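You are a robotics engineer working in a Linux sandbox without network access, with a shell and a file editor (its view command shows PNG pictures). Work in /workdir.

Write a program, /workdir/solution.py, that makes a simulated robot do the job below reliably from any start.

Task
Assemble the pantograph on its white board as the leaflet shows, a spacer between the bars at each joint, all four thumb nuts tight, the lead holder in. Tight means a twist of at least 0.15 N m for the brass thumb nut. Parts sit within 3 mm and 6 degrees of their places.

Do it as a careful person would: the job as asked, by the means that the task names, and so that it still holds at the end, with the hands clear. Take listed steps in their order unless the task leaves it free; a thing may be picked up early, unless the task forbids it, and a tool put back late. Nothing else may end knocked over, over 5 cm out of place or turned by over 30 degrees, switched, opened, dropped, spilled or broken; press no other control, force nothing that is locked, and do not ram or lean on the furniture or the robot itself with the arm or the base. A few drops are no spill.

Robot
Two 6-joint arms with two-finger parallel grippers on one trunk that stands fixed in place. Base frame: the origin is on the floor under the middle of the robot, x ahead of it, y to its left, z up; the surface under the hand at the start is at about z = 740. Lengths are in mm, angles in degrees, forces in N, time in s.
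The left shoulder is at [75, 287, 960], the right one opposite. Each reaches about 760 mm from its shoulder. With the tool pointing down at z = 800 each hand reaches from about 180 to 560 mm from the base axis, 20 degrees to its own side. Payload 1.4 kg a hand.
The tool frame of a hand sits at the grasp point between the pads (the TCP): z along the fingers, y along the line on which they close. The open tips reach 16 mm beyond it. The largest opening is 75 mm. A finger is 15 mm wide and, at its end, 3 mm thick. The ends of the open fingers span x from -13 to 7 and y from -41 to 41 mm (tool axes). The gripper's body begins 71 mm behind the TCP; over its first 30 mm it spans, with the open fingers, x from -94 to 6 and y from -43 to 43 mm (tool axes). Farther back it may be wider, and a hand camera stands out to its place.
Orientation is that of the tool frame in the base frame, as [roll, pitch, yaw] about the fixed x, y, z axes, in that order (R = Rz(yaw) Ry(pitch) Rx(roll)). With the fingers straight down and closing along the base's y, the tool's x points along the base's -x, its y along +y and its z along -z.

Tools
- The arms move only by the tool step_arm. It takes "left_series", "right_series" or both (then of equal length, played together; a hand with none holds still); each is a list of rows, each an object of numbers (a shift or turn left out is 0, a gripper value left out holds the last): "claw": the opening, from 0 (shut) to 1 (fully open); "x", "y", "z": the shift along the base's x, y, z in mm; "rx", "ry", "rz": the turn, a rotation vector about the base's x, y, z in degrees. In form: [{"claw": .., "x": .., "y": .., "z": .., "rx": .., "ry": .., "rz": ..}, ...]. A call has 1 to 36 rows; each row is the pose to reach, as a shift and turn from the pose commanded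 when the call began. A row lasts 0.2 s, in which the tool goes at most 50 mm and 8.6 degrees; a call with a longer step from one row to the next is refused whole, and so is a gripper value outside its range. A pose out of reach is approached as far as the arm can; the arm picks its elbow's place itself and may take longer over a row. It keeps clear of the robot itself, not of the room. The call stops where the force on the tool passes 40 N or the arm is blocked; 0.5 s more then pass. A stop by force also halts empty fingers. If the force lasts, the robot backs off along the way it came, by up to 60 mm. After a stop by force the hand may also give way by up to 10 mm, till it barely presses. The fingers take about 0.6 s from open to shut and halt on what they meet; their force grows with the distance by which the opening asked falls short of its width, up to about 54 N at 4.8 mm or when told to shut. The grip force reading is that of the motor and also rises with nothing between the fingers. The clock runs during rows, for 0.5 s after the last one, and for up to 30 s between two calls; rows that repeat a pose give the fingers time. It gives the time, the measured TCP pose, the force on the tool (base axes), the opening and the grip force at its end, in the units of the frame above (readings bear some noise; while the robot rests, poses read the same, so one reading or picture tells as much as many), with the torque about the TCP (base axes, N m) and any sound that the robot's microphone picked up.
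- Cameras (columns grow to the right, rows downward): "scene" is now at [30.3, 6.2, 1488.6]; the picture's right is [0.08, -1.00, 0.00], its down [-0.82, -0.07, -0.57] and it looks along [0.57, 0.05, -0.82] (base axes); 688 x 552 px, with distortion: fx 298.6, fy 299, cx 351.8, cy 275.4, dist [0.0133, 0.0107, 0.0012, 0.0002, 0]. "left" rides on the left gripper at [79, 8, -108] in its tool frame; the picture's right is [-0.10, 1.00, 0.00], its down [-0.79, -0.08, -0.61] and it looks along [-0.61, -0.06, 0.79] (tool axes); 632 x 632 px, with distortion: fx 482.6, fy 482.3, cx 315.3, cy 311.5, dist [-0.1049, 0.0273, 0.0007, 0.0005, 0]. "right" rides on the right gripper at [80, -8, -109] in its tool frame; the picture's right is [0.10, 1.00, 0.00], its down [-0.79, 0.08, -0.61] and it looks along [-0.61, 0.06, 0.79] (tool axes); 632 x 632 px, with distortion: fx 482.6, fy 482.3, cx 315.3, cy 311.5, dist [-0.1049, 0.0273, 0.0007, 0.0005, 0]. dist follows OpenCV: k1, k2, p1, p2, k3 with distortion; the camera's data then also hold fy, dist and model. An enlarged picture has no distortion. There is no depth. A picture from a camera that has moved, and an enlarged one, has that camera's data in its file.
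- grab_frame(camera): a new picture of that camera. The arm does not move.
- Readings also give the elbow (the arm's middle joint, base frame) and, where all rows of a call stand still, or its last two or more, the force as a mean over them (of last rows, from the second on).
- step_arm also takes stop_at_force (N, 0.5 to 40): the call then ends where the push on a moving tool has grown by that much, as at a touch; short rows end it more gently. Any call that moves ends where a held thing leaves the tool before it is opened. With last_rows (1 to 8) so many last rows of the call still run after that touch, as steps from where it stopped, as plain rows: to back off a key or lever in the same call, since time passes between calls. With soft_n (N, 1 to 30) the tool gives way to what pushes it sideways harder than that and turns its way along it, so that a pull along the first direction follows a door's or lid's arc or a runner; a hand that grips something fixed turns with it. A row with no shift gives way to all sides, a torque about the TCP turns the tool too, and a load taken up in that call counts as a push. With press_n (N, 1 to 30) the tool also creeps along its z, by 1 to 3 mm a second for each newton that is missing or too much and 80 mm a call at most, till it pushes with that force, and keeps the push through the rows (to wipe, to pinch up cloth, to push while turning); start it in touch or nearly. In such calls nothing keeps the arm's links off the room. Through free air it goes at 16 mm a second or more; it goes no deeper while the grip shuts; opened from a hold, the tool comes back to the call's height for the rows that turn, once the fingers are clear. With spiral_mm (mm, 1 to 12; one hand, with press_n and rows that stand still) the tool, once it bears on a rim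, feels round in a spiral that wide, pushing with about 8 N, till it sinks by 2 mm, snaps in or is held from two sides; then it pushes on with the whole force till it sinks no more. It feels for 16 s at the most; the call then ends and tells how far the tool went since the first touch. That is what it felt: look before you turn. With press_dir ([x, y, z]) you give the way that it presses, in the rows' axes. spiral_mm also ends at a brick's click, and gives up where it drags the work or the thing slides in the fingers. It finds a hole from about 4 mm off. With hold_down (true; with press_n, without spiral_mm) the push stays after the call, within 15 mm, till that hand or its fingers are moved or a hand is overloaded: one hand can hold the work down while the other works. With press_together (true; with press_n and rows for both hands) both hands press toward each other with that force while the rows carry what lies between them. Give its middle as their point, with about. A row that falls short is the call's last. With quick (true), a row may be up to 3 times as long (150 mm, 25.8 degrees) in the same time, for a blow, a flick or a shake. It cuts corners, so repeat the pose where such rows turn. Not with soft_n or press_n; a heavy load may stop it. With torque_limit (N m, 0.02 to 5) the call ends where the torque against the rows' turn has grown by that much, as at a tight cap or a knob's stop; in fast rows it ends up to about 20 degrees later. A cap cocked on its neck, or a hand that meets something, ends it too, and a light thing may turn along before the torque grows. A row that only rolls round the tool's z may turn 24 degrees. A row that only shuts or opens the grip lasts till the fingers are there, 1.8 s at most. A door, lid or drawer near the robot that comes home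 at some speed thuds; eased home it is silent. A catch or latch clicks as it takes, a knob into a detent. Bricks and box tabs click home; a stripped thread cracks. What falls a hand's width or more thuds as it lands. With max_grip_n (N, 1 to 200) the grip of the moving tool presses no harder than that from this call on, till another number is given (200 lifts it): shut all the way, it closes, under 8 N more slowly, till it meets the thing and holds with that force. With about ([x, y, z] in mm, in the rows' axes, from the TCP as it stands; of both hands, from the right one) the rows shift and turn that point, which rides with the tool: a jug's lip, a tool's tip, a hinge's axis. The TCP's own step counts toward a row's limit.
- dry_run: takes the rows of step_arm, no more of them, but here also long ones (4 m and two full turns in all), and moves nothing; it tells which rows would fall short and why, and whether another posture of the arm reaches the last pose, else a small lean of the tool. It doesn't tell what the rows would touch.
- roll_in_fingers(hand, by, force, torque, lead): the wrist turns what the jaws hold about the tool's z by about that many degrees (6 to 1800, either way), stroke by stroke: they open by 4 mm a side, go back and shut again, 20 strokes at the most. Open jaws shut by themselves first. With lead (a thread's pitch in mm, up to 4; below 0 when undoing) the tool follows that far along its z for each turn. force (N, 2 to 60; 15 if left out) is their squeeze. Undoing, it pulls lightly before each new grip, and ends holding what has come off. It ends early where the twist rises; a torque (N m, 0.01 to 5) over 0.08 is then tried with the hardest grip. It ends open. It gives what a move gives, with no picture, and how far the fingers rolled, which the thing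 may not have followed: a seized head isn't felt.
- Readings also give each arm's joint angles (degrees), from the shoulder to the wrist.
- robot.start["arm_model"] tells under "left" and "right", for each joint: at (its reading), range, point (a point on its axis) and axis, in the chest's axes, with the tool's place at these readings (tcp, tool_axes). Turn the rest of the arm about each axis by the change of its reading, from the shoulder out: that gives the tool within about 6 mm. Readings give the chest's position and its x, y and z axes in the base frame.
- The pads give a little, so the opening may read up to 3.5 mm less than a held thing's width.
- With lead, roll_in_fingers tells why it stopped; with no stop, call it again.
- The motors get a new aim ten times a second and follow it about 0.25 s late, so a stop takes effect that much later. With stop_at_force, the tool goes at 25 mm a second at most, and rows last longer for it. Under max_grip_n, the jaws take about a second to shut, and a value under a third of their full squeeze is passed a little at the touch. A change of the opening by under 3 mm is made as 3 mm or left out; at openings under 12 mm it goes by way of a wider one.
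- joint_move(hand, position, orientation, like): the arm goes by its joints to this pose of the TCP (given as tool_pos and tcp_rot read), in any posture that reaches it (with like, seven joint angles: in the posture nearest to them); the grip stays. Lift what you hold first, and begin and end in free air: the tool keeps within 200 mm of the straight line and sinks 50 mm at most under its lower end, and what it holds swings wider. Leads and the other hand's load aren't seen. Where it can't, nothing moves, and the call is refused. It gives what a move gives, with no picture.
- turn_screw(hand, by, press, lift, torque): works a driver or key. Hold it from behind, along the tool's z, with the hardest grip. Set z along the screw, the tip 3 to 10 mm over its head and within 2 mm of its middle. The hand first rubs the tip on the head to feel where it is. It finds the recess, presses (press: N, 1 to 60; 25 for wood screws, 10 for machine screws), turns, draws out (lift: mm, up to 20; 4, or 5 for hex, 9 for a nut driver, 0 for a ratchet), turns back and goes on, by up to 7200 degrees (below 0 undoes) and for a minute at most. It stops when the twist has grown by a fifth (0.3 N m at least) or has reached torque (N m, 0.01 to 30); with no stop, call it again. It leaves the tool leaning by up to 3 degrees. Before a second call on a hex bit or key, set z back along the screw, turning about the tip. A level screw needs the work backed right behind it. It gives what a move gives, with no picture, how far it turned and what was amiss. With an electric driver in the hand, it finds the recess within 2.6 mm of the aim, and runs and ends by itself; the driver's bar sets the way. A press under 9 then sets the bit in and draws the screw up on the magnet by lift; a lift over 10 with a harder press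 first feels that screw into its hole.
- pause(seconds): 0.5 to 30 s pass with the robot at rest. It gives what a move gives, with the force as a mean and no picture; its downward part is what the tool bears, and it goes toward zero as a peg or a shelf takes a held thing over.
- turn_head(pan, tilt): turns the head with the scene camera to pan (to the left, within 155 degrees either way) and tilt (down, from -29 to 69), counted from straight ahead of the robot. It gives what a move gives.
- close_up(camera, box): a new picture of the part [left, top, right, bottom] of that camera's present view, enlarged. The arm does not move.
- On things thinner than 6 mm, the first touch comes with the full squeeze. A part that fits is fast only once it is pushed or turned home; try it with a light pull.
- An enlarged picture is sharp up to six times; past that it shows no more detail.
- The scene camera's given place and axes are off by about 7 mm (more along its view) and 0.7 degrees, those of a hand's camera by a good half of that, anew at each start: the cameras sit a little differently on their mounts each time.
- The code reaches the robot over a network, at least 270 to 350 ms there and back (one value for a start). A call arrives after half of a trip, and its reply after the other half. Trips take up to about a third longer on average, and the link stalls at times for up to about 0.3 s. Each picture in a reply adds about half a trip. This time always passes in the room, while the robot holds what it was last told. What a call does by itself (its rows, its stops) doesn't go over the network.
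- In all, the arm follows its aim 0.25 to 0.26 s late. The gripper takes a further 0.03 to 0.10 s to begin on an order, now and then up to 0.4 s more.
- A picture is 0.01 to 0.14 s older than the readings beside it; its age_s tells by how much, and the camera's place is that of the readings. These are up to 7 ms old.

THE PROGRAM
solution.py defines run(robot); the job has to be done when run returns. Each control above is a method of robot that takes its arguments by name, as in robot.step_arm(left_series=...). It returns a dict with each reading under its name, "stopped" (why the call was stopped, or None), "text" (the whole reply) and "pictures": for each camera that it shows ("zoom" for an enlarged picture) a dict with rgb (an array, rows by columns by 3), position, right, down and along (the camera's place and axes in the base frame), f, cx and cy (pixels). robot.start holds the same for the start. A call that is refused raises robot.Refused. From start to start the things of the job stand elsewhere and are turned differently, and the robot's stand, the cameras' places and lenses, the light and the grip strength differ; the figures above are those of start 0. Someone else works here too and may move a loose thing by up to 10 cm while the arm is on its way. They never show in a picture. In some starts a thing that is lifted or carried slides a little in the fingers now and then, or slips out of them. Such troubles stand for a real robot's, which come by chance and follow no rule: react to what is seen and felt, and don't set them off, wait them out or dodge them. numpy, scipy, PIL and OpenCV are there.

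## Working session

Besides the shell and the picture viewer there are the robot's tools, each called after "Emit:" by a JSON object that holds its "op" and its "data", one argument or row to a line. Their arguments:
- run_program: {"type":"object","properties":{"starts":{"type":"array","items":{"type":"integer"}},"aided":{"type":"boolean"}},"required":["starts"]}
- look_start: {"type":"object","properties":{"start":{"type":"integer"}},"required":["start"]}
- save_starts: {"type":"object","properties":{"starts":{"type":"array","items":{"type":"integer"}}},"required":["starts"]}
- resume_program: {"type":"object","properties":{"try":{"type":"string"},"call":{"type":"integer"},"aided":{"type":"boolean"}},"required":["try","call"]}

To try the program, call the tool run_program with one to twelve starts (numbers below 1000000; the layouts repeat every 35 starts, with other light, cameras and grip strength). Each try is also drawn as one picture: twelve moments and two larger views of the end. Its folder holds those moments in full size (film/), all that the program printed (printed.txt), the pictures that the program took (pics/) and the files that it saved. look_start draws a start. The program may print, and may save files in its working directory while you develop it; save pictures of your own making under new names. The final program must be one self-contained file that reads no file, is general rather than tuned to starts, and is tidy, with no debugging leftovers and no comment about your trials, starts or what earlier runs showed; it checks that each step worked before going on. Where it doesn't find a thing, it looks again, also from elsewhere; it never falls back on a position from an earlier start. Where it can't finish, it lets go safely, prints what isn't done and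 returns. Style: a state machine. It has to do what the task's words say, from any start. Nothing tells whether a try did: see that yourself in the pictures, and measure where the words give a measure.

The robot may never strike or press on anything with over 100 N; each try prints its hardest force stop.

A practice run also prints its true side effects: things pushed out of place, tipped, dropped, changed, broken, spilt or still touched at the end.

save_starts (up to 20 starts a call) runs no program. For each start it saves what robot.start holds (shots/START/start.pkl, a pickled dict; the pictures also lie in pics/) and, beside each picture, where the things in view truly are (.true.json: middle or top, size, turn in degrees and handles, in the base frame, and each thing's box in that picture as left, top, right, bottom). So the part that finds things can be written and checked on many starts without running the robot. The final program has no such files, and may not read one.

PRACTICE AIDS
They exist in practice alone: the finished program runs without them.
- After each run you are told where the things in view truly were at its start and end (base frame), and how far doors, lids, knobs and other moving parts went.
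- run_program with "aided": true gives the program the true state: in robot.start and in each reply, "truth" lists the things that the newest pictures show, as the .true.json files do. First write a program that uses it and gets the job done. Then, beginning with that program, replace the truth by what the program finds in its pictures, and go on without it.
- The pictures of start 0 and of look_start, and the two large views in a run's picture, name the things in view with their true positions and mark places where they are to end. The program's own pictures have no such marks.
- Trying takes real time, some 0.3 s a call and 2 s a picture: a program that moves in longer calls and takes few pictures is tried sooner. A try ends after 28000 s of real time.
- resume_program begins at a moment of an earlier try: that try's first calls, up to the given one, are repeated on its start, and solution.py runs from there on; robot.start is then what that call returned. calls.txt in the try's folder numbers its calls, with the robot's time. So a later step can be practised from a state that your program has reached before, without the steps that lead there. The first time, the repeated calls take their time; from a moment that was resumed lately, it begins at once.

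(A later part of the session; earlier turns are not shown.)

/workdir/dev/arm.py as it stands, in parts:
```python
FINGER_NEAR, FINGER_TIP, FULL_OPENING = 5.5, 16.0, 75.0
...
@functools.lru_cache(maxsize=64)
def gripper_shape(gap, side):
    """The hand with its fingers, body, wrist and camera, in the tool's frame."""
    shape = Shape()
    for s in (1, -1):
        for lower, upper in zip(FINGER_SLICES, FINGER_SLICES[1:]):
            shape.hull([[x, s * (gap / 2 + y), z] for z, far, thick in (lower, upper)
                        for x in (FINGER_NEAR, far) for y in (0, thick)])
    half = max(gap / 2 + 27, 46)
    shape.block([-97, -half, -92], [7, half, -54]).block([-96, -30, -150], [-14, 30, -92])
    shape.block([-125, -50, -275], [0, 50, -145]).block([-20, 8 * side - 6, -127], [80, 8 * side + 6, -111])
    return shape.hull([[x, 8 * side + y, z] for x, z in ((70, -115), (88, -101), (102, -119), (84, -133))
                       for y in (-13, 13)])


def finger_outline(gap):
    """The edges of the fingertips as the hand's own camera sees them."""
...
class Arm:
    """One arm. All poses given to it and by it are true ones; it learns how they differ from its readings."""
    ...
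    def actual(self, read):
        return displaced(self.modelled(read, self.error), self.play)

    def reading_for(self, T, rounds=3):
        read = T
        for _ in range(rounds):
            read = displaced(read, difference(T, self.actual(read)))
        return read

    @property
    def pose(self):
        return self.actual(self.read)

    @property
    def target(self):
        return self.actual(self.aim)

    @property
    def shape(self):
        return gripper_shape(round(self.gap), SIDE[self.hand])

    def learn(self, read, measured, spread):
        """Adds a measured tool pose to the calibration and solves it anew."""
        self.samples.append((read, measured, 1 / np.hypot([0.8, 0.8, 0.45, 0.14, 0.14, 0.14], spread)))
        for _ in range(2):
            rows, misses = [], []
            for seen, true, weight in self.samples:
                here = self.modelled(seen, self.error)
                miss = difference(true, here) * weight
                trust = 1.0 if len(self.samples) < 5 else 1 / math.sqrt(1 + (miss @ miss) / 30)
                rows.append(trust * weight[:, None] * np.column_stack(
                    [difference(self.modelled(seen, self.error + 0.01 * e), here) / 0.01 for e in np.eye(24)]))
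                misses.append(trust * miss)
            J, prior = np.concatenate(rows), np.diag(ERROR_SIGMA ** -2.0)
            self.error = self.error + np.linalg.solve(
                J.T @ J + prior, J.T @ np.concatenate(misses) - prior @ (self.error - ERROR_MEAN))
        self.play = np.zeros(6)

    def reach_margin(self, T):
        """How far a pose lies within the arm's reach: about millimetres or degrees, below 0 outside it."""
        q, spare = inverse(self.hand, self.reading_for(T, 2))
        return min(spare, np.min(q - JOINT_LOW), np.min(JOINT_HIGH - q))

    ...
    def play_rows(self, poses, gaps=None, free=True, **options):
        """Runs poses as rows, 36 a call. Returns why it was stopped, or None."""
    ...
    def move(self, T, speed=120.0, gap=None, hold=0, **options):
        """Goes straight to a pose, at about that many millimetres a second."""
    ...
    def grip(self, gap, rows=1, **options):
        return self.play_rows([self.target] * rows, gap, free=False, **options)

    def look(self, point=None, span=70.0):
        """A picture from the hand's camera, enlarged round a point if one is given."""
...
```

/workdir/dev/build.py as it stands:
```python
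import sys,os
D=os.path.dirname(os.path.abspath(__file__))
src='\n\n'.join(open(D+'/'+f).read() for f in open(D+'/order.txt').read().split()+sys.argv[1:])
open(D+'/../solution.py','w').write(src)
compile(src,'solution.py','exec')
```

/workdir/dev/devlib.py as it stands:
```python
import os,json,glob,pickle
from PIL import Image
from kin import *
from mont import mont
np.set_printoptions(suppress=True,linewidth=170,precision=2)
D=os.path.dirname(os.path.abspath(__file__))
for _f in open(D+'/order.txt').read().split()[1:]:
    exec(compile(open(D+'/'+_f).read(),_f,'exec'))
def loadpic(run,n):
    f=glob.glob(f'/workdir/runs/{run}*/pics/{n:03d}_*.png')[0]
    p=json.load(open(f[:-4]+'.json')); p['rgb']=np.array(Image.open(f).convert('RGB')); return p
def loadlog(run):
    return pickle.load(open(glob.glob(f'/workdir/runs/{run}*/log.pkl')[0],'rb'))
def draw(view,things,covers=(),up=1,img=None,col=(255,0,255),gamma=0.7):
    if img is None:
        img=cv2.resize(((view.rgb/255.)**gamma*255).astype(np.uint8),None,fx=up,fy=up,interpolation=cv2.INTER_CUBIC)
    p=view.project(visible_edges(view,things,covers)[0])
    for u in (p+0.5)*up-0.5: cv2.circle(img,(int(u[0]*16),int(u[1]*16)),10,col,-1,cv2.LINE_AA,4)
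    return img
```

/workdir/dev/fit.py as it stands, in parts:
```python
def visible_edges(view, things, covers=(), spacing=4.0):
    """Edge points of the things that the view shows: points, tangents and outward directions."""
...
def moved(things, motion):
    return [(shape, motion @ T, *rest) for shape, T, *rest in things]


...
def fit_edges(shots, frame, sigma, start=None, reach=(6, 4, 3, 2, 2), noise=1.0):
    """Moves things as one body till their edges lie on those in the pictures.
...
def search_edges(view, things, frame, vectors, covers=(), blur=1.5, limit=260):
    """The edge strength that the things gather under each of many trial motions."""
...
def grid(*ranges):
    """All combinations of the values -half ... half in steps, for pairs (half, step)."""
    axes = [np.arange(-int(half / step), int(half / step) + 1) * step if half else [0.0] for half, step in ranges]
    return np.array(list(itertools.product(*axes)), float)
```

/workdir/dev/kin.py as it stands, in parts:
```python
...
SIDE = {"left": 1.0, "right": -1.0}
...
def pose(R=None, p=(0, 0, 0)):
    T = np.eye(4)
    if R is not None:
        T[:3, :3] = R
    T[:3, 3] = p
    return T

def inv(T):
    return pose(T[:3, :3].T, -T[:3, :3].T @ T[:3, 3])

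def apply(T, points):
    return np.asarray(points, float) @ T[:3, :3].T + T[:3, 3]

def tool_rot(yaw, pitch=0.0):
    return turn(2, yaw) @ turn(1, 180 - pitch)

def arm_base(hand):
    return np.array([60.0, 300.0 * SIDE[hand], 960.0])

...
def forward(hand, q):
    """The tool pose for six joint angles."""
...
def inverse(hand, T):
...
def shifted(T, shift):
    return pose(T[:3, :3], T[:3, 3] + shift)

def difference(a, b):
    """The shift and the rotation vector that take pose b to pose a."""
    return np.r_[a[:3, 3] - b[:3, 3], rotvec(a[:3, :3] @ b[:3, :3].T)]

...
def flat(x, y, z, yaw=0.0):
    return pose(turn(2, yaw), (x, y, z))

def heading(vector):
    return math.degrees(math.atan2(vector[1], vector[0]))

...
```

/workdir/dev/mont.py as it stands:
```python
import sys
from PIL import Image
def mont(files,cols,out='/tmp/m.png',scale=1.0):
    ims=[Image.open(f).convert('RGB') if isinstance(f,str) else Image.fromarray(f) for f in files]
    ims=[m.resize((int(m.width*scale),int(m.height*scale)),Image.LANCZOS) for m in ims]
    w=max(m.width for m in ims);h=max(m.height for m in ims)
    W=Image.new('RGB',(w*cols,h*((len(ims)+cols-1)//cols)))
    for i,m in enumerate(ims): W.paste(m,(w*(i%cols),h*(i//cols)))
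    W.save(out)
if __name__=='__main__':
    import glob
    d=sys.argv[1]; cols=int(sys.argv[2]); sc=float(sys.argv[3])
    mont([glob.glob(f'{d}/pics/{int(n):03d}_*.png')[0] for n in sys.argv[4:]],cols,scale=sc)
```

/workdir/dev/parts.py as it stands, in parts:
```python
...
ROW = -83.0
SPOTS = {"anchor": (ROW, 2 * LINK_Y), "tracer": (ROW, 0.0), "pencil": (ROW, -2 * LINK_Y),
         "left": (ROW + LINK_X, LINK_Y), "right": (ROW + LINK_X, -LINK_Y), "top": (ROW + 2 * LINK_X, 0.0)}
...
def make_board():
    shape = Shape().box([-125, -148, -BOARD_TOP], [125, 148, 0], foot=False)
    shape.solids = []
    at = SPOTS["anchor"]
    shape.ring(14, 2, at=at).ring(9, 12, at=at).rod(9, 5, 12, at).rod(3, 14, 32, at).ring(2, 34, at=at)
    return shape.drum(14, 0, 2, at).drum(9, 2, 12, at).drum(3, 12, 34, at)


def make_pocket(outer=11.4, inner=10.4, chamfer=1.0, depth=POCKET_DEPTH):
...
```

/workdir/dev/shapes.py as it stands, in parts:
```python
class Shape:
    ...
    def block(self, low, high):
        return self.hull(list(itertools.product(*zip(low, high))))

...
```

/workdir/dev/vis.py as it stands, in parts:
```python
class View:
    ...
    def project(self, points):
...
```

View /tmp/m.png

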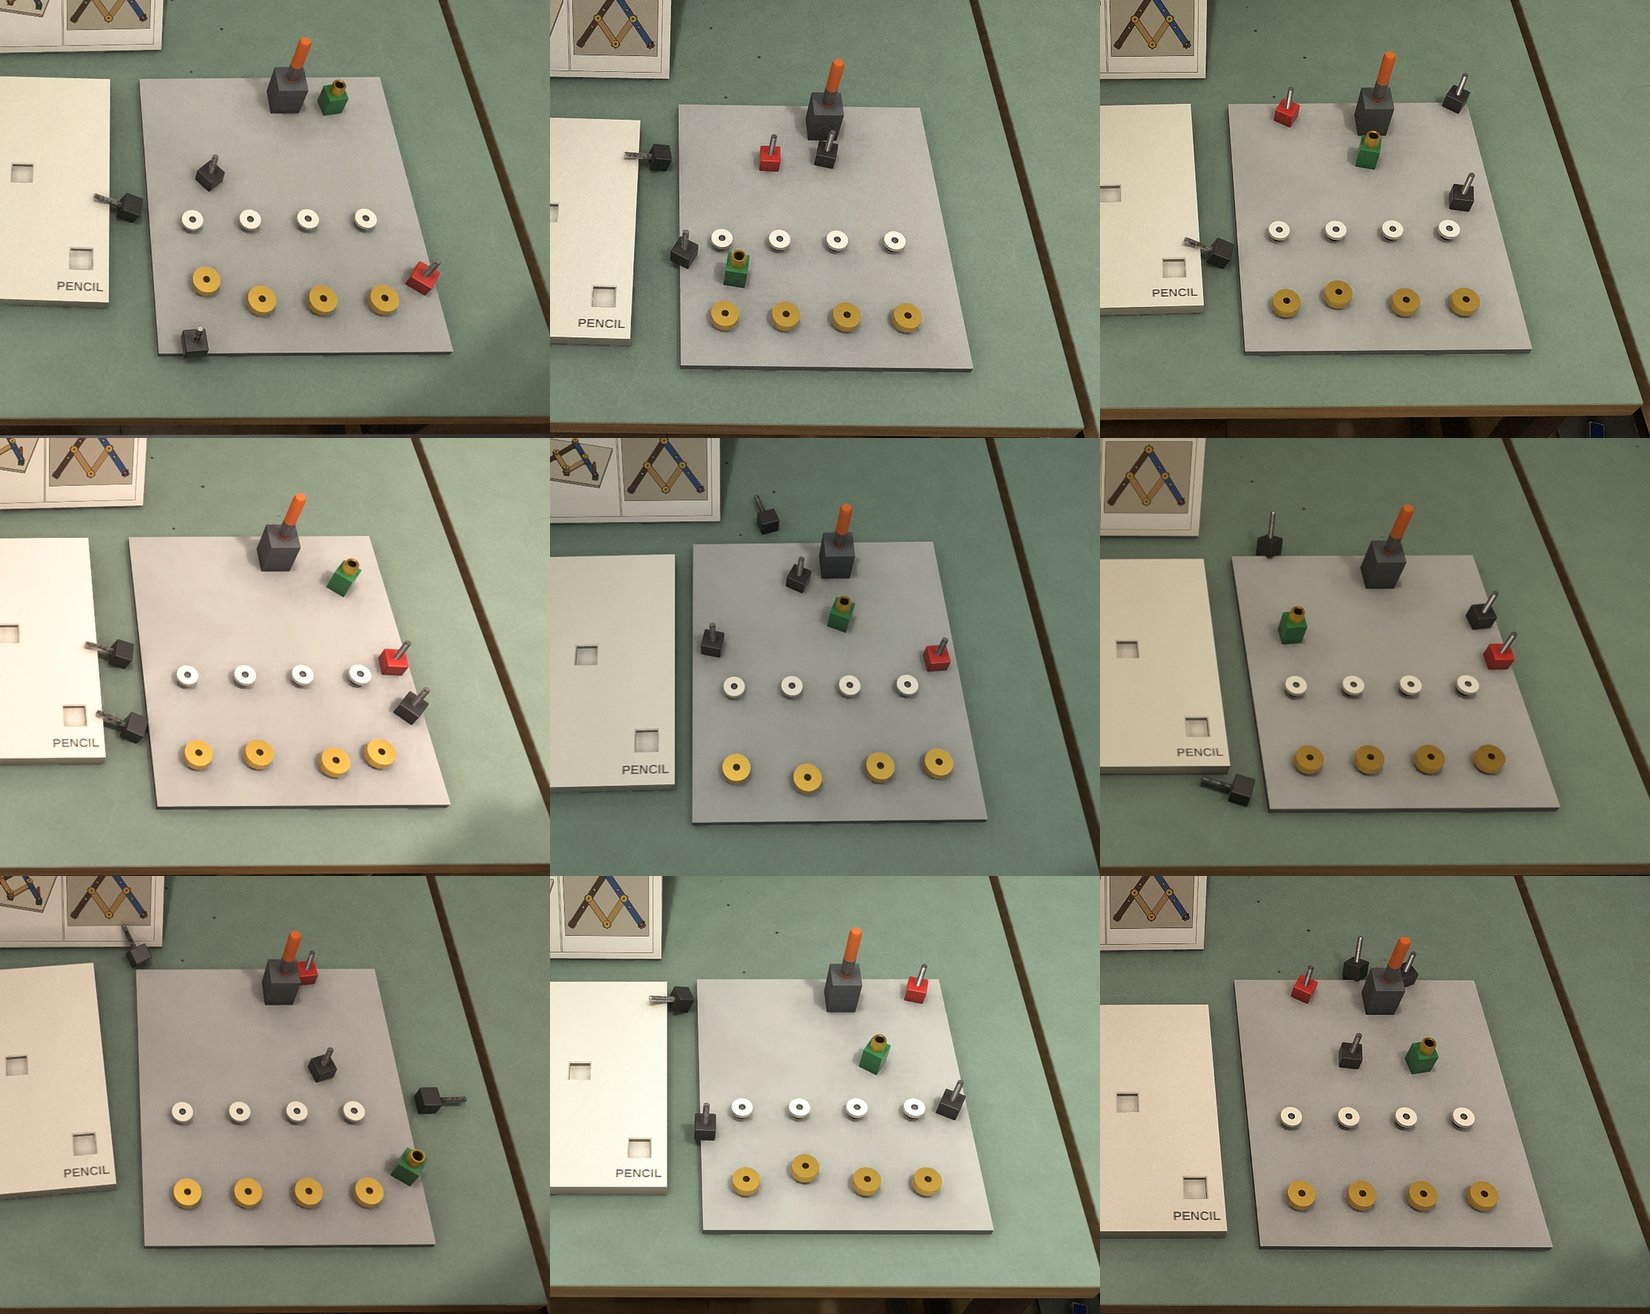

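```bash
cd /workdir/dev; cat a1.py; echo -----; cat a3.py; echo ----; cat a4.py; echo ----; cat ../runs/005_start10/calls.txt | cut -c1-150 | head -40
```

```text
from devlib import *
import sys,time
def board_things(B,pk=None):
    pk=pk or make_pocket()
    return [(make_board(),B)]+[(pk,B@pose(None,[*SPOTS[k],0])) for k in SPOTS if k!='anchor']
run,B=[('007_start10',pose(rot(EZ*2),[430,3,752])),('007_start3',pose(rot(EZ*-1),[502,156,752]))][int(sys.argv[1])]
log=loadlog(run)
th=board_things(B)
out=[];res=[]
for e in log:
    if e['tag'][0] not in SIDE: continue
    h=e['tag'][0]; v=View(e['pic']); 
    M=pose(Rotation.from_euler('xyz',e['r'][h+'_tcp_rot'],degrees=True).as_matrix(),e['r'][h+'_tool_pos'])
    gr=Shape()
    for s in (1,-1): gr.hull([[x,s*y,z] for x,y,z in [(5,37,16),(-5,37,16),(5,41,16),(-5,41,16),(6,37,-71),(-94,37,-71),(6,64,-65),(-94,64,-65)]])
    gr.block([-94,-64,-100],[6,64,-62])
    cov=[(gr,M,3.0)]
    F=pose(v.camera[:3,:3],M[:3,3])
    t=time.time()
    G=grid((20,2),(20,2),(8,8),(0,1),(0,1),(6,2))
    s=search_edges(v,th,F,G,cov,blur=3.0,limit=150)
    best=None
    for k in np.argsort(-s)[:4]:
        f=fit_edges([v],th,F,np.array([9,9,9,5,5,5.]),cov,start=G[k],reach=(14,10,8,6,4,3,2,2))
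        if best is None or f.support>best.support: best=f
    f=best
    C=inv(f.motion)@v.told
    res.append((h,e['tag'][1],v.told,C,f.support,f.spread,M))
    D=inv(M)@inv(f.motion)@M
    print(h,e['tag'][1],D[:3,3],rotvec(D[:3,:3]),f.spread,round(f.support,2),f.count)
    out.append(draw(v,moved(th,f.motion),cov))
pickle.dump(res,open(f'cal_{run}.pkl','wb'))
mont(out[:3]+out[44:47],3,scale=0.8)
-----
from devlib import *
TIPX=5.5
def make_finger_edges(gap,prof=((15.2,2.0),(-8,5.6),(-20,10.0),(-40,17.5)),inner=-0.0):
    sh=Shape()
    for s in (1,-1):
        pts=[np.array([TIPX,s*(gap/2+t),z]) for z,t in prof]
        for a,b in zip(pts,pts[1:]): sh.line(a,b,EX)
        sh.line([TIPX,s*(gap/2+0.2),16],[TIPX,s*(gap/2+1.4),16],EX)
        if gap>10: sh.line([TIPX,s*gap/2,15],[TIPX,s*gap/2,-8],EX)
    return sh
log=loadlog('007_start10')
def rdT(r,h): return pose(Rotation.from_euler('xyz',r[h+'_tcp_rot'],degrees=True).as_matrix(),r[h+'_tool_pos'])
e=[e for e in log if e['tag'][0]=='right'][0]
mt=inv(rdT(e['r'],'right'))@View(e['pic']).told
mt=mt@pose(); mt[:3,3]+=[2.3,2.56,-5.48]
out=[]
for n,gap in [(65,0),(58,19.9),(51,45),(4,75)]:
    v=View(loadpic('005',n),mt)
    g=np.stack(np.meshgrid(np.arange(-14,14,0.05)+gap/2,np.arange(22,-24,-0.05)),-1)
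    im=sample(v.rgb,v.project(np.dstack([0*g[...,0]+TIPX,g[...,0],g[...,1]]))); im=((im/255.)**0.5*255).astype(np.uint8).copy()
    for x in range(-12,14,2): im[::6,int((x+14)/0.05)]=(255,0,0) if x else (0,0,255)
    for z in range(-20,22,4): im[int((22-z)/0.05),::6]=(255,0,0) if z not in(0,16) else (0,0,255)
    out.append(im[:,100:])
mont(out,4,scale=0.9)
----
from devlib import *
def board_things(B,pk=None,spots=SPOTS):
    pk=pk or make_pocket()
    return [(make_board(),B)]+[(pk,B@pose(None,[*spots[k],0])) for k in spots if k!='anchor']
def scene(run,B):
    log=loadlog(run)
    V=[View(e['pic']) for e in log[:8]]
    th=board_things(B)
    G=grid((20,1.5),(20,1.5),(0,1),(0,1),(0,1),(1,1))
    s=search_edges(V[1],th,B,G,blur=2.5)
    f=fit_edges([(v,th,()) for v in V[1:6]],B,np.array([10,10,10,1,1,3.]),start=G[s.argmax()],reach=(10,8,6,4,3,2,2))
    for v in V: v.camera=inv(f.motion)@v.told
    return V,f
if __name__=='__main__':
  for run,B in [('007_start3',pose(rot(EZ*-1),[502,156,752])),('007_start10',pose(rot(EZ*2),[430,3,752]))]:
    V,f=scene(run,B); print(f.vector,f.spread,f.support)
    for v in V[1:6]:
        g=fit_edges([(v,board_things(B),())],B,np.array([10,10,10,1,1,3.]),reach=(3,2,2)); print('  ',g.vector,g.support)
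    pk=make_pocket()
    for k in SPOTS:
        T=B@pose(None,[*SPOTS[k],0])
        g=fit_edges([(v,[(pk,T)] if k!='anchor' else [(Shape().ring(14,2).rod(9,5,12).rod(3,14,32).ring(9,12),T)],()) for v in V[2:6]],T,np.array([1,1,1e-3,1e-3,1e-3,1e-3]),reach=(2,2,2)); print(k,g.vector[:2],g.support)
  def rect(v,z,x0,x1,y0,y1,s=0.5):
    g=np.stack(np.meshgrid(np.arange(y1,y0,-s),np.arange(x1,x0,-s)),-1)
    im=sample(v.rgb,v.project(np.dstack([g[...,1],g[...,0],0*g[...,0]+z]))).copy()
    for x in range(int(np.ceil(x0/20))*20,x1,20):
        u=int((x1-x)/s)-1; im[u,::6]=(255,0,0); cv2.putText(im,str(x),(2,u-2),0,0.4,(0,0,255))
    for y in range(int(np.ceil(y0/20))*20,y1,20):
        u=int((y1-y)/s)-1; im[::6,u]=(255,0,0); cv2.putText(im,str(y),(u+1,12),0,0.35,(0,0,255))
    return im
  mont([rect(V[7],749,240,680,130,470),rect(V[6],749,240,680,-480,-140)],2)
----
1 2.4 s step_arm
2 2.8 s grab_frame
3 4.7 s step_arm
4 5.1 s grab_frame
5 6.2 s step_arm
6 7.3 s step_arm
7 8.4 s step_arm
8 9.4 s step_arm
9 10.5 s step_arm
10 11.5 s step_arm
11 12.5 s step_arm
12 13.6 s step_arm
13 14.6 s step_arm
14 15.7 s step_arm
15 16.7 s step_arm
16 17.8 s step_arm
17 18.8 s step_arm
18 19.9 s step_arm
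19 21.1 s step_arm
20 22.2 s step_arm
21 23.2 s step_arm
22 24.3 s step_arm
23 25.4 s step_arm
24 26.4 s step_arm
25 27.5 s step_arm
26 28.5 s step_arm
27 29.6 s step_arm
28 30.6 s step_arm
29 31.7 s step_arm
30 32.8 s step_arm
31 33.8 s step_arm
32 34.9 s step_arm
33 36.0 s step_arm
34 37.1 s step_arm
35 38.1 s step_arm
36 39.2 s step_arm
37 40.3 s step_arm
38 41.3 s step_arm
39 42.5 s step_arm
40 43.7 s step_arm
```

```bash
cd /workdir/dev; cat > harness.py <<'E'
import io as _io
import pickle as _pickle
import time as _time


class Spy:
    """Dev only: counts calls, keeps a log, saves and loads checkpoints."""
    def __init__(self, robot, calls=0):
        self._robot, self.calls, self.start, self.Refused = robot, calls, robot.start, robot.Refused
        self.file = open("log.txt", "a")
        self.now = robot.start.get("time_s", 0)
        self.truth = {}
        self.see(robot.start)

    def see(self, reply):
        self.now = reply.get("time_s", self.now)
        if "truth" in reply:
            self.last_truth = reply["truth"]

    def __getattr__(self, name):
        if name.startswith("__"):
            raise AttributeError(name)
        method = getattr(self._robot, name)
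        def call(**k):
            self.calls += 1
            reply = method(**k)
            self.see(reply)
            return reply
        return call


def log(*a):
    np.set_printoptions(suppress=True, linewidth=200, precision=2)
    a = [round(float(v), 2) if isinstance(v, (float, np.floating)) else v for v in a]
    print(f"[{SPY.calls} {SPY.now:.0f}s]", *a, file=SPY.file, flush=True)


def save_state(obj, tag):
    class P(_pickle.Pickler):
        def persistent_id(self, o):
            if isinstance(o, Spy):
                return "robot"
            if isinstance(o, type) and globals().get(o.__name__) is o and o.__module__ == Spy.__module__:
                return o.__name__
            if isinstance(o, np.ndarray) and o.ndim == 3 and o.shape[0] > 400:
                return "image"
    with open(f"state_{SPY.calls:04d}_{tag}.pkl", "wb") as f:
        P(f).dump(obj)


def load_state(path):
    class U(_pickle.Unpickler):
        def persistent_load(self, key):
            return SPY if key == "robot" else None if key == "image" else globals()[key]
    return U(open(path, "rb")).load()


def spy(robot, calls=0):
    global SPY
    SPY = Spy(robot, calls)
    return SPY


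def overlay(view, things, covers=(), name=""):
    img = ((view.rgb / 255.) ** 0.7 * 255).astype(np.uint8)
    for u in view.project(visible_edges(view, things, covers)[0]):
        cv2.circle(img, (int(u[0] * 16), int(u[1] * 16)), 10, (255, 0, 255), -1, cv2.LINE_AA, 4)
    cv2.imwrite(f"ov_{SPY.calls:04d}{name}.jpg", img[..., ::-1])
E
cat > e2.py <<'E'
def board_things(B):
    return [(BOARD_SHAPE, B)] + [(POCKET, B @ pose(None, [*SPOTS[k], 0])) for k in SPOTS if k != 'anchor']
BOARD_SHAPE, POCKET = make_board(), make_pocket()

def joint_path(a, T, step=5):
    q0=inverse(a.hand,a.aim)[0]; q1=inverse(a.hand,a.reading_for(T))[0]
    n=int(np.abs(q1-q0).max()/step)+3
    a.play_rows([a.actual(forward(a.hand,q0+(q1-q0)*k/n)) for k in range(1,n+1)])

def park(a):
    s=SIDE[a.hand]; joint_path(a,pose(tool_rot(62*s,10),[180,525*s,975]))

def find_mount(a):
    shots=[]
    for gap in (FULL_OPENING, 20.0):
        a.grip(gap,5)
        v=a.look(apply(a.pose,[5,0,3]),gap+50)
        v.camera=a.told_mount
        shots.append((v,[(finger_outline(a.gap),np.eye(4))],()))
    F=pose(a.told_mount[:3,:3],[FINGER_NEAR,0,10])
    G=grid((9,0.5),(9,0.5),(9,2.25),(0,1),(0,1),(0,1))
    s=sum(search_edges(v,th,F,G,blur=2.5) for v,th,_ in shots)
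    f=fit_edges(shots,F,np.array([5,5,5,.4,.4,.4]),start=G[s.argmax()],reach=(8,6,4,3,2,2))
    a.mount=inv(f.motion)@a.told_mount
    log(a.hand,'mount',f.vector,f.spread,f.support,f.count)
    for i,(v,th,_) in enumerate(shots): overlay(v,moved(th,f.motion),name=f'f{i}')

def sight(a,things,wide):
    v=a.look()
    cov=[(a.shape,a.pose,2.0)]
    F=pose(v.camera[:3,:3],a.pose[:3,3])
    G=grid((22,2),(22,2),(8,8),(0,1),(0,1),(6,2)) if wide else grid((8,1),(8,1),(0,8),(0,1),(0,1),(2,1))
    s=search_edges(v,things,F,G,cov,blur=3.0 if wide else 2.0,limit=150)
    fits=[fit_edges([(v,things,cov)],F,np.array([9,9,9,5,5,5.]),start=G[k],reach=(14,10,8,6,4,3,2,2) if wide else (8,6,4,3,2,2)) for k in np.argsort(-s)[:4 if wide else 2]]
    f=max(fits,key=lambda f:f.support)
    T=inv(f.motion)@a.pose
    log(a.hand,'sight',difference(T,a.pose),f.spread,f.support,f.count)
    overlay(v,moved(things,f.motion),cov)
    return T,f

def aimed(a,p,yaw,pitch):
    return pose(tool_rot(heading(np.asarray(p)-arm_base(a.hand))+yaw,pitch),p)

def calibrate(a,B):
    s=SIDE[a.hand]; th=board_things(B)
    plan=[((0,20*s,85),0,5),((-50,-60*s,60),35,15),((-50,-30*s,60),-40,-10),((-10,0,55),0,35),((40,40*s,60),-30,20),((40,0,70),30,25),((20,60*s,70),70,0),((20,60*s,70),-70,0)]
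    for i,(p,yaw,pitch) in enumerate(plan):
        p=apply(B,p)
        for pt in np.arange(pitch,50,5):
            T=aimed(a,p,yaw,pt)
            if a.reach_margin(T)>5: break
        else:
            log('skip',i); continue
        if i==0: joint_path(a,shifted(T,[0,0,70])); a.move(T); find_mount(a); a.grip(75,4)
        else: a.move(T,hold=2)
        M,f=sight(a,th,i<2)
        if f.support>0.5: a.learn(a.read,M,2*f.spread)
    log(a.error)

def run(robot):
    robot=spy(robot)
    arms={h:Arm(robot,h) for h in SIDE}
    t=[t for t in robot.start['truth'] if t['name']=='pantograph board'][0]
    B=flat(*t['centre'][:2],752,t['yaw']+90)
    for a in arms.values(): park(a)
    robot.turn_head(pan=0,tilt=56)
    for h in ('left','right'):
        a=arms[h]
        calibrate(a,B)
        a.move(shifted(a.target,[0,0,80]))
        if h=='left': park(a)
    save_state((arms,B),'cal')
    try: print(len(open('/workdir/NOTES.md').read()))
    except Exception as e: print('no read',e)
E
python3 build.py harness.py e2.py; cd ..
```

```text
(no output)
```

Emit:
{"op": "run_program", "data": {
  "starts": [31],
  "aided": true
}}

```text
start 31: the program ran to its end; ended at 118 s after 50 calls; force stops 0; side effects: none; picture: runs/009_start31/film.png
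truly, at the start (base frame, mm): pantograph board middle [428.0, 90.0, 763.0], turned -88.0 degrees; long brown bar middle [403.0, 375.0, 764.0], turned 0.0 degrees; short pale bar middle [403.0, 435.0, 764.0], turned 0.0 degrees; long blue bar middle [403.0, 493.0, 764.0], turned 0.0 degrees; short pale bar middle [403.0, 317.0, 764.0], turned 0.0 degrees; black pivot middle [257.0, -288.0, 772.0], turned 164.0 degrees; white spacer middle [378.0, -125.0, 759.0], turned -90.0 degrees; black pivot middle [414.0, -168.0, 772.0], turned 128.0 degrees; white spacer middle [378.0, -180.0, 759.0], turned -90.0 degrees; black pivot middle [483.0, -102.0, 772.0], turned 136.0 degrees; white spacer middle [378.0, -235.0, 759.0], turned -90.0 degrees; red tracer pivot middle [513.0, -197.0, 772.0], turned 107.0 degrees; white spacer middle [378.0, -290.0, 759.0], turned -90.0 degrees; green pencil socket middle [541.0, -270.0, 769.0], turned -135.0 degrees; orange lead holder middle [521.0, -235.0, 803.0], turned -90.0 degrees; brass thumb nut middle [298.0, -125.0, 755.0], turned -90.0 degrees
truly, at the end (base frame, mm): pantograph board middle [428.0, 90.0, 763.0], turned -88.0 degrees; long brown bar middle [403.0, 375.0, 764.0], turned 0.0 degrees; short pale bar middle [403.0, 435.0, 764.0], turned 0.0 degrees; long blue bar middle [403.0, 493.0, 764.0], turned 0.0 degrees; short pale bar middle [403.0, 317.0, 764.0], turned 0.0 degrees; white spacer middle [378.0, -125.0, 759.0], turned -90.0 degrees; black pivot middle [414.0, -168.0, 772.0], turned 128.0 degrees; black pivot middle [483.0, -102.0, 772.0], turned 136.0 degrees; red tracer pivot middle [513.0, -197.0, 772.0], turned 107.0 degrees; green pencil socket middle [541.0, -270.0, 769.0], turned -135.0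 degrees; orange lead holder middle [521.0, -235.0, 803.0], turned -90.0 degrees; brass thumb nut middle [298.0, -125.0, 755.0], turned -90.0 degrees; brass thumb nut middle [298.0, -180.0, 755.0], turned -90.0 degrees; pantograph leaflet middle [685.0, 71.0, 873.0], turned -89.0 degrees; pivot board middle [403.0, -215.0, 765.0], turned -90.0 degrees; bar board middle [403.0, 405.0, 750.0], turned -90.0 degrees
1353
```

```bash
cd /workdir; cat runs/009_start31/log.txt; ls runs/009_start31 | tr '\n' ' '; cat > dev/ov.py <<'E'
import sys,glob
from mont import mont
d=glob.glob('/workdir/runs/'+sys.argv[1]+'*')[0]
fs=[]
for n in sys.argv[4:]:
    if n[0]=='p': fs+=sorted(glob.glob(f'{d}/pics/{int(n[1:]):03d}_*.png'))
    elif n[0]=='f': fs+=[sorted(glob.glob(f'{d}/film/*.png')+glob.glob(f'{d}/film/*.jpg'))[int(n[1:])]]
    else: fs+=sorted(glob.glob(f'{d}/ov_{int(n):04d}*.jpg'))
mont(fs,int(sys.argv[2]),scale=float(sys.argv[3]))
E
```

```text
[9 20s] left mount [-1.05  5.2  -4.15 -0.16 -0.12 -0.29] [0.02 0.03 0.12 0.08 0.08 0.04] 0.84 300
[11 24s] left sight [ 0.49  1.27 -3.86  1.46  0.35  0.23] [0.1  0.09 0.07 0.04 0.04 0.03] 0.98 461
[13 28s] left sight [-1.94 -0.86  0.11 -0.07  0.22 -0.18] [0.07 0.05 0.06 0.03 0.04 0.03] 0.94 624
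[15 34s] left sight [ 2.34 -1.42  0.69 -0.28 -0.16  0.09] [0.17 0.09 0.09 0.06 0.11 0.06] 0.96 406
[17 39s] left sight [-0.82 -0.63 -0.92 -0.17  0.13 -0.02] [0.04 0.04 0.06 0.02 0.03 0.02] 0.89 760
[19 43s] left sight [-0.72  0.09  0.13  0.21  0.09 -0.06] [0.07 0.07 0.11 0.04 0.03 0.03] 0.96 613
[21 47s] left sight [ 0.85  1.03  0.14 -0.1  -0.07  0.13] [0.06 0.06 0.08 0.03 0.04 0.02] 0.94 612
[23 52s] left sight [ 0.25  0.16 -0.59  0.29 -0.   -0.18] [0.14 0.08 0.09 0.05 0.07 0.03] 0.94 512
[25 60s] left sight [ 0.1   1.09 -0.12 -0.17  0.22  0.05] [0.13 0.1  0.08 0.06 0.05 0.04] 0.91 384
[25 60s] [ 3.11 -1.94 -4.44  0.16 -0.77 -0.16  0.16 -0.09  0.36  0.28  1.19  0.31  0.    0.02  0.09  0.44  0.25  0.    0.09  0.39 -0.18 -0.06 -0.04 -0.05]
[33 79s] right mount [ 3.77 -1.03  0.66  0.24 -0.07  0.08] [0.02 0.04 0.13 0.08 0.08 0.04] 0.98 300
[35 84s] right sight [-2.11 28.81 14.06  3.12  3.65 -3.6 ] [9. 9. 9. 5. 5. 5.] 0.0 0
[37 87s] right sight [-21.78  17.75  15.57  -0.33   5.08  -3.17] [9. 9. 9. 5. 5. 5.] 0.0 0
[39 92s] right sight [ 2.23  9.03  6.44  1.52  0.49 -1.21] [9. 9. 9. 5. 5. 5.] 0.0 0
[41 96s] right sight [-4.92  6.99  7.41  1.2   1.48 -0.6 ] [9. 9. 9. 5. 5. 5.] 0.0 0
[43 100s] right sight [ 1.96  8.8   6.83  1.64  0.45 -1.05] [9. 9. 9. 5. 5. 5.] 0.0 0
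[45 104s] right sight [-7.14  5.24  7.03  0.38  1.74 -0.91] [9. 9. 9. 5. 5. 5.] 0.0 0
[47 108s] right sight [-9.42  1.55  6.07 -0.64  1.35 -1.33] [9. 9. 9. 5. 5. 5.] 0.0 0
[49 115s] right sight [ 8.23  4.93  5.99  1.35 -0.61 -1.34] [9. 9. 9. 5. 5. 5.] 0.0 0
[49 115s] [ 0.    0.   -4.    0.   -1.4   0.    0.    0.    0.    0.    0.    0.    0.    0.04  0.1   0.2   0.2   0.    0.    0.    0.    0.    0.    0.  ]
calls.txt film film.png log.txt ov_0009f0.jpg ov_0009f1.jpg ov_0011.jpg ov_0013.jpg ov_0015.jpg ov_0017.jpg ov_0019.jpg ov_0021.jpg ov_0023.jpg ov_0025.jpg ov_0033f0.jpg ov_0033f1.jpg ov_0035.jpg ov_0037.jpg ov_0039.jpg ov_0041.jpg ov_0043.jpg ov_0045.jpg ov_0047.jpg ov_0049.jpg pics printed.txt solution.py state_0050_cal.pkl 
```

```bash
cd /workdir/dev; python3 ov.py 009 3 0.7 9 33 17 35
```

```text
(no output)
```

View /tmp/m.png

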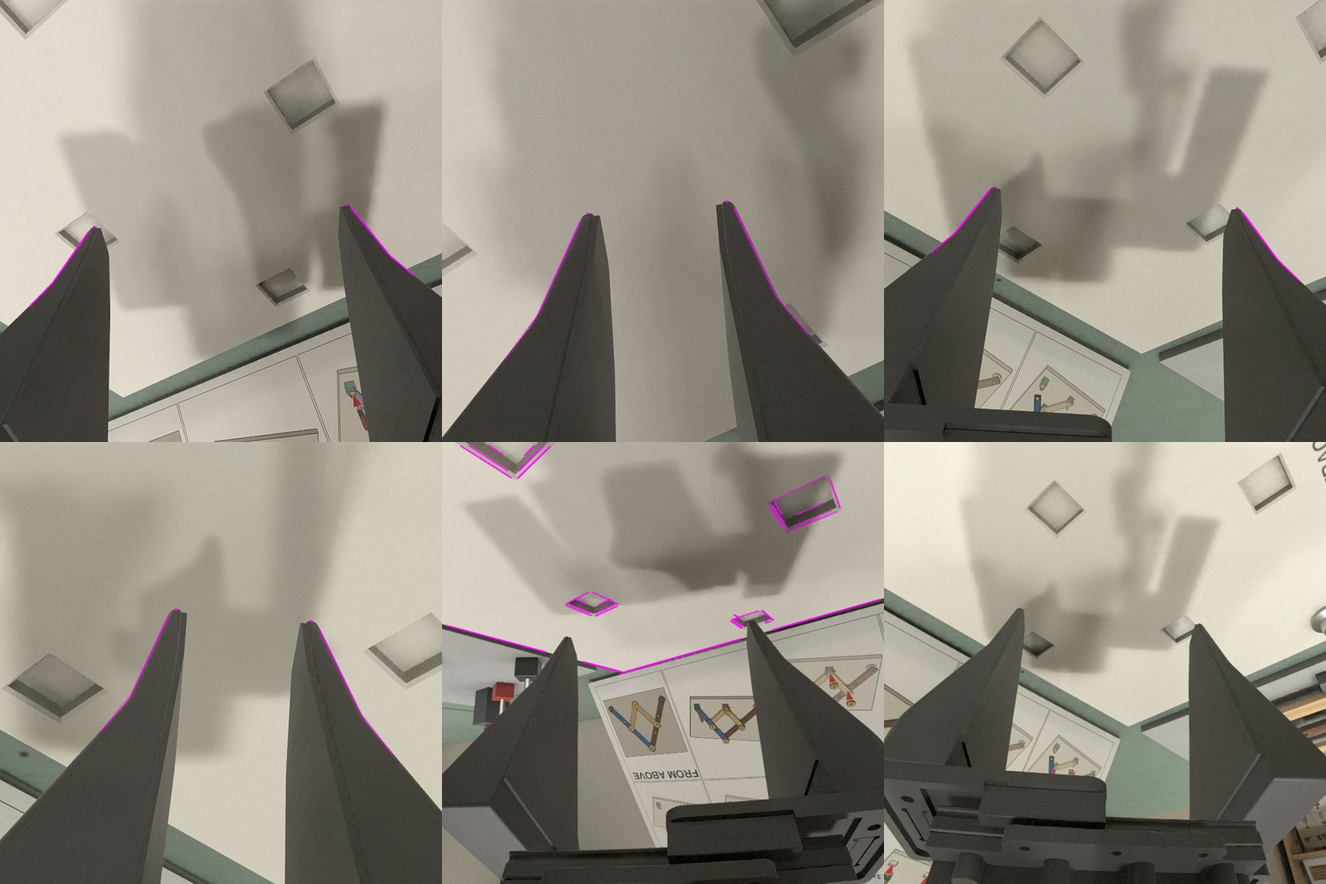

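```bash
cd /workdir/dev; python3 - <<'E'
s=open('arm.py').read()
s=s.replace('''def gripper_shape(gap, side):
    """The hand with its fingers, body, wrist and camera, in the tool's frame."""''','''def gripper_shape(gap, side=0):
    """The fingers and their body in the tool's frame; given a side, the wrist and the camera too."""''')
s=s.replace('''    shape.block([-97, -half, -92], [7, half, -54]).block([-96, -30, -150], [-14, 30, -92])
    shape.block(''','''    shape.block([-97, -half, -92], [7, half, -54])
    if not side:
        return shape
    shape.block([-96, -30, -150], [-14, 30, -92])
    shape.block(''')
s=s.replace('''    def learn(self''','''    @property
    def cover(self):
        return gripper_shape(round(self.gap)), self.pose, 1.0

    def learn(self''')
open('arm.py','w').write(s)
s=open('e2.py').read()
s=s.replace("cov=[(a.shape,a.pose,2.0)]","cov=[a.cover]").replace("if i==0: joint_path","if i==0 and first: joint_path").replace("def calibrate(a,B):","def calibrate(a,B,first=True):")
open('e2lib.py','w').write(s[:s.index('def run(')])
E
cat > e3.py <<'E'
def status(a,tag):
    log(tag,'pos',a.pose[:3,3],'lag',difference(a.read,a.aim),'F',a.force,'T',a.torque,'gap',a.gap,a.squeeze,a.reply['stopped'],a.reply.get('sound'))

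def truth(name):
    return [t for t in SPY.last_truth if name in t['name']]

def run(robot):
    robot=spy(robot,50)
    arms,B=load_state('/workdir/runs/009_start31/state_0050_cal.pkl')
    a=arms['right']
    calibrate(a,B,False)
    save_state((arms,B),'cal')
    p=apply(B,[-40,-60,16+8])
    T=aimed(a,p,0,5)
    a.move(T,gap=0,hold=5); status(a,'above'); log(a.reply['text']); log(list(a.reply))
    for d in (5,7,8,9,10,11,12,14,17,12,9,6):
        a.move(shifted(T,[0,0,-d]),hold=2,free=False); status(a,f'down{d}')
    a.move(shifted(T,[0,0,0]))
    T=pose(tool_rot(2,0),apply(B,[ROW,0,16+8]))
    a.move(T,hold=4); status(a,'over pocket')
    a.look(a.pose[:3,3],120)
    T=shifted(T,[0,0,-12])
    a.move(T,speed=30,hold=2); status(a,'in pocket')
    for d in (4,6,8,10,13,20,30):
        a.move(shifted(T,[-d,0,0]),speed=30,hold=2,free=False); status(a,f'pull{d}')
    a.look(); log(truth('pantograph board'))
    a.move(shifted(T,[-22,0,0]),speed=30); a.move(shifted(T,[-22,0,70]))
    a.look(); log(truth('pantograph board'))
    save_state((arms,B),'drag')
E
python3 build.py harness.py e2lib.py e3.py; cd ..
```

```text
(no output)
```

Emit:
{"op": "resume_program", "data": {
  "try": "009_start31",
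  "call": 50,
  "aided": true
}}

```text
start 31: the program ran to its end; ended at 197 s after 44 calls; force stops 0; side effects: none; picture: runs/010_start31/film.png
truly, at the start (base frame, mm): pantograph board middle [428.0, 90.0, 763.0], turned -88.0 degrees; long brown bar middle [403.0, 375.0, 764.0], turned 0.0 degrees; short pale bar middle [403.0, 435.0, 764.0], turned 0.0 degrees; long blue bar middle [403.0, 493.0, 764.0], turned 0.0 degrees; short pale bar middle [403.0, 317.0, 764.0], turned 0.0 degrees; black pivot middle [257.0, -288.0, 772.0], turned 164.0 degrees; white spacer middle [378.0, -125.0, 759.0], turned -90.0 degrees; black pivot middle [414.0, -168.0, 772.0], turned 128.0 degrees; white spacer middle [378.0, -180.0, 759.0], turned -90.0 degrees; black pivot middle [483.0, -102.0, 772.0], turned 136.0 degrees; white spacer middle [378.0, -235.0, 759.0], turned -90.0 degrees; red tracer pivot middle [513.0, -197.0, 772.0], turned 107.0 degrees; white spacer middle [378.0, -290.0, 759.0], turned -90.0 degrees; green pencil socket middle [541.0, -270.0, 769.0], turned -135.0 degrees; orange lead holder middle [521.0, -235.0, 803.0], turned -90.0 degrees; brass thumb nut middle [298.0, -125.0, 755.0], turned -90.0 degrees
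truly, at the end (base frame, mm): pantograph board middle [427.0, 90.0, 763.0], turned -88.0 degrees; long brown bar middle [403.0, 375.0, 764.0], turned 0.0 degrees; short pale bar middle [403.0, 435.0, 764.0], turned 0.0 degrees; long blue bar middle [403.0, 493.0, 764.0], turned 0.0 degrees; short pale bar middle [403.0, 317.0, 764.0], turned 0.0 degrees; white spacer middle [378.0, -125.0, 759.0], turned -90.0 degrees; black pivot middle [414.0, -168.0, 772.0], turned 128.0 degrees; black pivot middle [483.0, -102.0, 772.0], turned 136.0 degrees; red tracer pivot middle [513.0, -197.0, 772.0], turned 107.0 degrees; green pencil socket middle [541.0, -270.0, 769.0], turned -135.0 degrees; orange lead holder middle [521.0, -235.0, 803.0], turned -90.0 degrees; brass thumb nut middle [298.0, -125.0, 755.0], turned -90.0 degrees; pivot board middle [403.0, -215.0, 765.0], turned -90.0 degrees; bar board middle [403.0, 405.0, 750.0], turned -90.0 degrees; pantograph leaflet middle [685.0, 71.0, 873.0], turned -89.0 degrees
```

```bash
cd /workdir; d=$(ls -d runs/* | tail -1); echo $d; cat $d/log.txt | cut -c1-330; tail -3 $d/calls.txt; ls $d/pics | tail -3
```

```text
runs/010_start31
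[52 122s] right sight [ 0.03 -9.72 -6.49 -0.41  3.51 -0.28] [0.1  0.08 0.07 0.03 0.05 0.03] 0.93 538
[54 126s] right sight [-1.17 -1.82  0.24 -0.11  0.08 -0.02] [0.07 0.05 0.07 0.04 0.05 0.02] 0.88 1245
[56 132s] right sight [-1.48  2.53  0.33  0.07  0.08  0.33] [0.06 0.06 0.07 0.03 0.04 0.02] 0.89 641
[58 136s] right sight [-1.11  1.04 -0.83 -0.1  -0.08  0.15] [0.04 0.03 0.05 0.02 0.03 0.02] 0.94 996
[60 140s] right sight [-0.4   0.54  0.43 -0.   -0.03  0.16] [0.06 0.07 0.07 0.04 0.03 0.02] 1.0 603
[62 145s] right sight [ 0.01 -1.81 -0.15 -0.16 -0.09 -0.34] [0.16 0.12 0.16 0.05 0.07 0.03] 0.91 632
[64 149s] right sight [-1.74 -1.08 -1.19  0.19  0.29 -0.07] [0.11 0.1  0.06 0.07 0.04 0.03] 0.92 504
[66 152s] right sight [-3.89 -0.89 -0.61  0.16 -0.17  0.23] [0.13 0.12 0.13 0.09 0.05 0.05] 0.9 347
[66 152s] [ 5.33 -2.96 -6.1   0.07 -1.02 -0.38 -0.41  1.14 -0.94  2.76 -1.9  -0.05  0.    0.03  0.01  0.36  0.53  0.    1.    1.51 -0.63 -0.17  0.08 -0.19]
[67 156s] above pos [387.83  25.53 772.97] lag [0. 0. 0. 0. 0. 0.] F [ 0.6 -0.2 -0.9] T [ 0.   -0.02  0.04] gap 0.0 35.7 None None
[67 156s] time_s: 156.5
left_tool_pos: [181.8, 531.8, 980.0]
left_tcp_rot: [-179.4, 10.6, -118.4]
left_wrist_force: [-0.2, -0.1, 0.2]
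left_mean force: [-0.1, -0.03, 0.15]
left_ft_torque: [0.0, 0.02, 0.01]
left_finger_gap: 75.0
left_grip_force: 0.1
left_joint angles: [-62.6, -2.5, 0.0, 106.1, 65.8, 89.3, -1.0]
left_elbow: [64.2, 307.9, 1224.0]
right_tool_pos: [388.6, 37.1, 779.5]
right_tcp_rot: [-178.7, 7.1, -134.6]
right_wrist_force: [0.6, -0.2, -0.9]
right_mean force: [0.88, 0.45, -0.75]
right_ft_torque: [0.0, -0.02, 0.04]
right_finger_gap: 0.0
right_grip_force: 35.7
right_joint angles: [46.1, 58.2, 0.0, 63.0, 51.7, 91.4, 0.7]
right_elbow: [229.1, -124.0, 1099.0]
right joints allow a turn about the tool's z of: [120.0, -120.0]
chest position: [0.0, -0.1, 960.1]
chest axes: [[1.0, 0.0, 0.0], [0.0, 1.0, 0.0], [0.0, 0.0, 1.0]]
head pan, tilt: [0.1, 55.9]
[67 156s] ['stopped', 'text', 'time_s', 'left_tool_pos', 'left_tcp_rot', 'left_wrist_force', 'left_mean force', 'left_ft_torque', 'left_finger_gap', 'left_grip_force', 'left_joint angles', 'left_elbow', 'right_tool_pos', 'right_tcp_rot', 'right_wrist_force', 'right_mean force', 'right_ft_torque', 'right_finger_gap', 'right_grip_
[68 158s] down5 pos [391.61  29.62 773.68] lag [ 1.53  0.98  2.7   0.18 -0.01  0.05] F [-1.6 -1.7  0. ] T [ 0.    0.   -0.02] gap 0.0 36.1 None None
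[69 160s] down7 pos [391.72  29.4  771.79] lag [1.64 0.76 2.79 0.11 0.06 0.05] F [ 0.  -1.3  0.5] T [0.01 0.01 0.01] gap 0.0 35.7 None None
[70 161s] down8 pos [391.73  29.39 771.07] lag [ 1.65  0.75  3.09  0.18 -0.01  0.05] F [0.3 0.2 0.9] T [-0.01  0.02 -0.02] gap 0.0 36.3 None None
[71 162s] down9 pos [391.84  29.76 769.46] lag [ 1.76  1.14  2.48  0.18 -0.01  0.15] F [-0.7 -0.4  0.5] T [ 0.    0.   -0.01] gap 0.0 36.1 None None
[72 164s] down10 pos [391.94  29.66 768.96] lag [ 1.86  1.02  2.98  0.18 -0.01  0.05] F [-1.1 -1.7  1.8] T [ 0.   -0.03 -0.01] gap 0.0 35.2 None None
[73 166s] down11 pos [391.55  29.95 768.96] lag [ 1.47  1.31  3.98  0.18 -0.01  0.15] F [2.  2.5 3.1] T [-0.03  0.05  0.  ] gap 0.0 35.8 None None
[74 167s] down12 pos [391.55  29.76 768.66] lag [ 1.48  1.1   4.67  0.18 -0.01  0.15] F [-0.6 -1.9  3. ] T [-0.05  0.02 -0.01] gap 0.0 35.7 None None
[75 168s] down14 pos [391.55  29.56 768.28] lag [1.49 0.88 6.27 0.11 0.06 0.05] F [-0.7 -1.4  7.2] T [-0.04  0.02  0.02] gap 0.0 35.7 None None
[76 170s] down17 pos [391.45  29.55 767.79] lag [1.41 0.85 8.75 0.04 0.13 0.15] F [-1.3 -1.9  9.3] T [-0.07  0.06 -0.02] gap 0.0 35.7 None None
[77 171s] down12 pos [391.85  29.66 768.56] lag [ 1.78  1.    4.57  0.18 -0.01  0.05] F [ 0.6 -0.4  5.2] T [-0.03  0.07  0.04] gap 0.0 36.1 None None
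[78 173s] down9 pos [392.04  29.66 768.96] lag [ 1.96  1.04  1.98  0.18 -0.01  0.05] F [-1.2 -0.3  1.4] T [ 0.03 -0.04  0.02] gap 0.0 36.0 None None
[79 174s] down6 pos [392.32  29.49 770.97] lag [ 2.24  0.87  0.99  0.18 -0.01  0.05] F [ 0.8 -0.9 -0.2] T [-0.02 -0.02 -0.02] gap 0.0 35.8 None None
[81 179s] over pocket pos [346.73  87.5  777.9 ] lag [ 1.46  0.34  1.69  0.11 -0.39 -0.17] F [-1.8 -2.5 -0.2] T [ 0.    0.05 -0.02] gap 0.0 36.3 None None
[83 182s] in pocket pos [345.06  87.39 766.05] lag [ 0.01  0.23  1.75  0.01 -0.06 -0.09] F [-4.8 -5.2  0.8] T [ 0.01  0.   -0.02] gap 0.0 35.6 None None
[84 183s] pull4 pos [341.24  86.8  763.77] lag [ 0.19 -0.3  -0.25 -0.21  0.01 -0.01] F [ 2.   1.7 -1.5] T [-0.01  0.01 -0.01] gap 0.0 36.4 None None
[85 184s] pull6 pos [340.36  87.88 763.72] lag [ 1.33  0.82 -0.25 -0.12 -0.09 -0.01] F [ 2.1  1.6 -0.4] T [-0.03 -0.01 -0.01] gap 0.0 36.2 None None
[86 186s] pull8 pos [338.6   88.18 763.79] lag [ 1.57  1.14 -0.16 -0.13 -0.19 -0.01] F [ 3.6  2.5 -1.2] T [0.02 0.03 0.  ] gap 0.0 35.9 None None
[87 188s] pull10 pos [337.72  88.37 763.79] lag [ 2.71  1.35 -0.06  0.08 -0.69 -0.  ] F [ 3.1  3.8 -1. ] T [-0.02  0.06 -0.02] gap 0.0 35.9 None None
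[88 189s] pull13 pos [337.13  88.35 763.7 ] lag [ 5.16  1.37 -0.07 -0.01 -1.2  -0.01] F [ 3.6  1.6 -0.1] T [0.01 0.07 0.02] gap 0.0 35.9 None None
[89 191s] pull20 pos [335.85  88.41 763.84] lag [10.99  1.52  0.31 -0.09 -2.62 -0.12] F [5.6 1.2 0.8] T [0.04 0.02 0.01] gap 0.0 35.8 None None
[90 192s] pull30 pos [334.1   88.92 763.74] lag [19.36  2.17  0.58 -0.15 -4.75 -0.23] F [7.3 0.5 1.8] T [ 0.03 -0.01  0.01] gap 0.0 36.0 None None
[91 192s] [{'name': 'pantograph board', 'centre': [428.0, 90.0, 763.0], 'size': [296.0, 250.0, 46.0], 'yaw': -88.0, 'tilt': 0, 'foot_top_z': [740.0, 786.0]}]
[94 196s] [{'name': 'pantograph board', 'centre': [427.0, 90.0, 763.0], 'size': [296.0, 250.0, 46.0], 'yaw': -88.0, 'tilt': 0, 'foot_top_z': [740.0, 786.0]}]
92 194.3 s step_arm
93 195.8 s step_arm
94 196.2 s grab_frame
116_right.png
119_right.json
119_right.png
```

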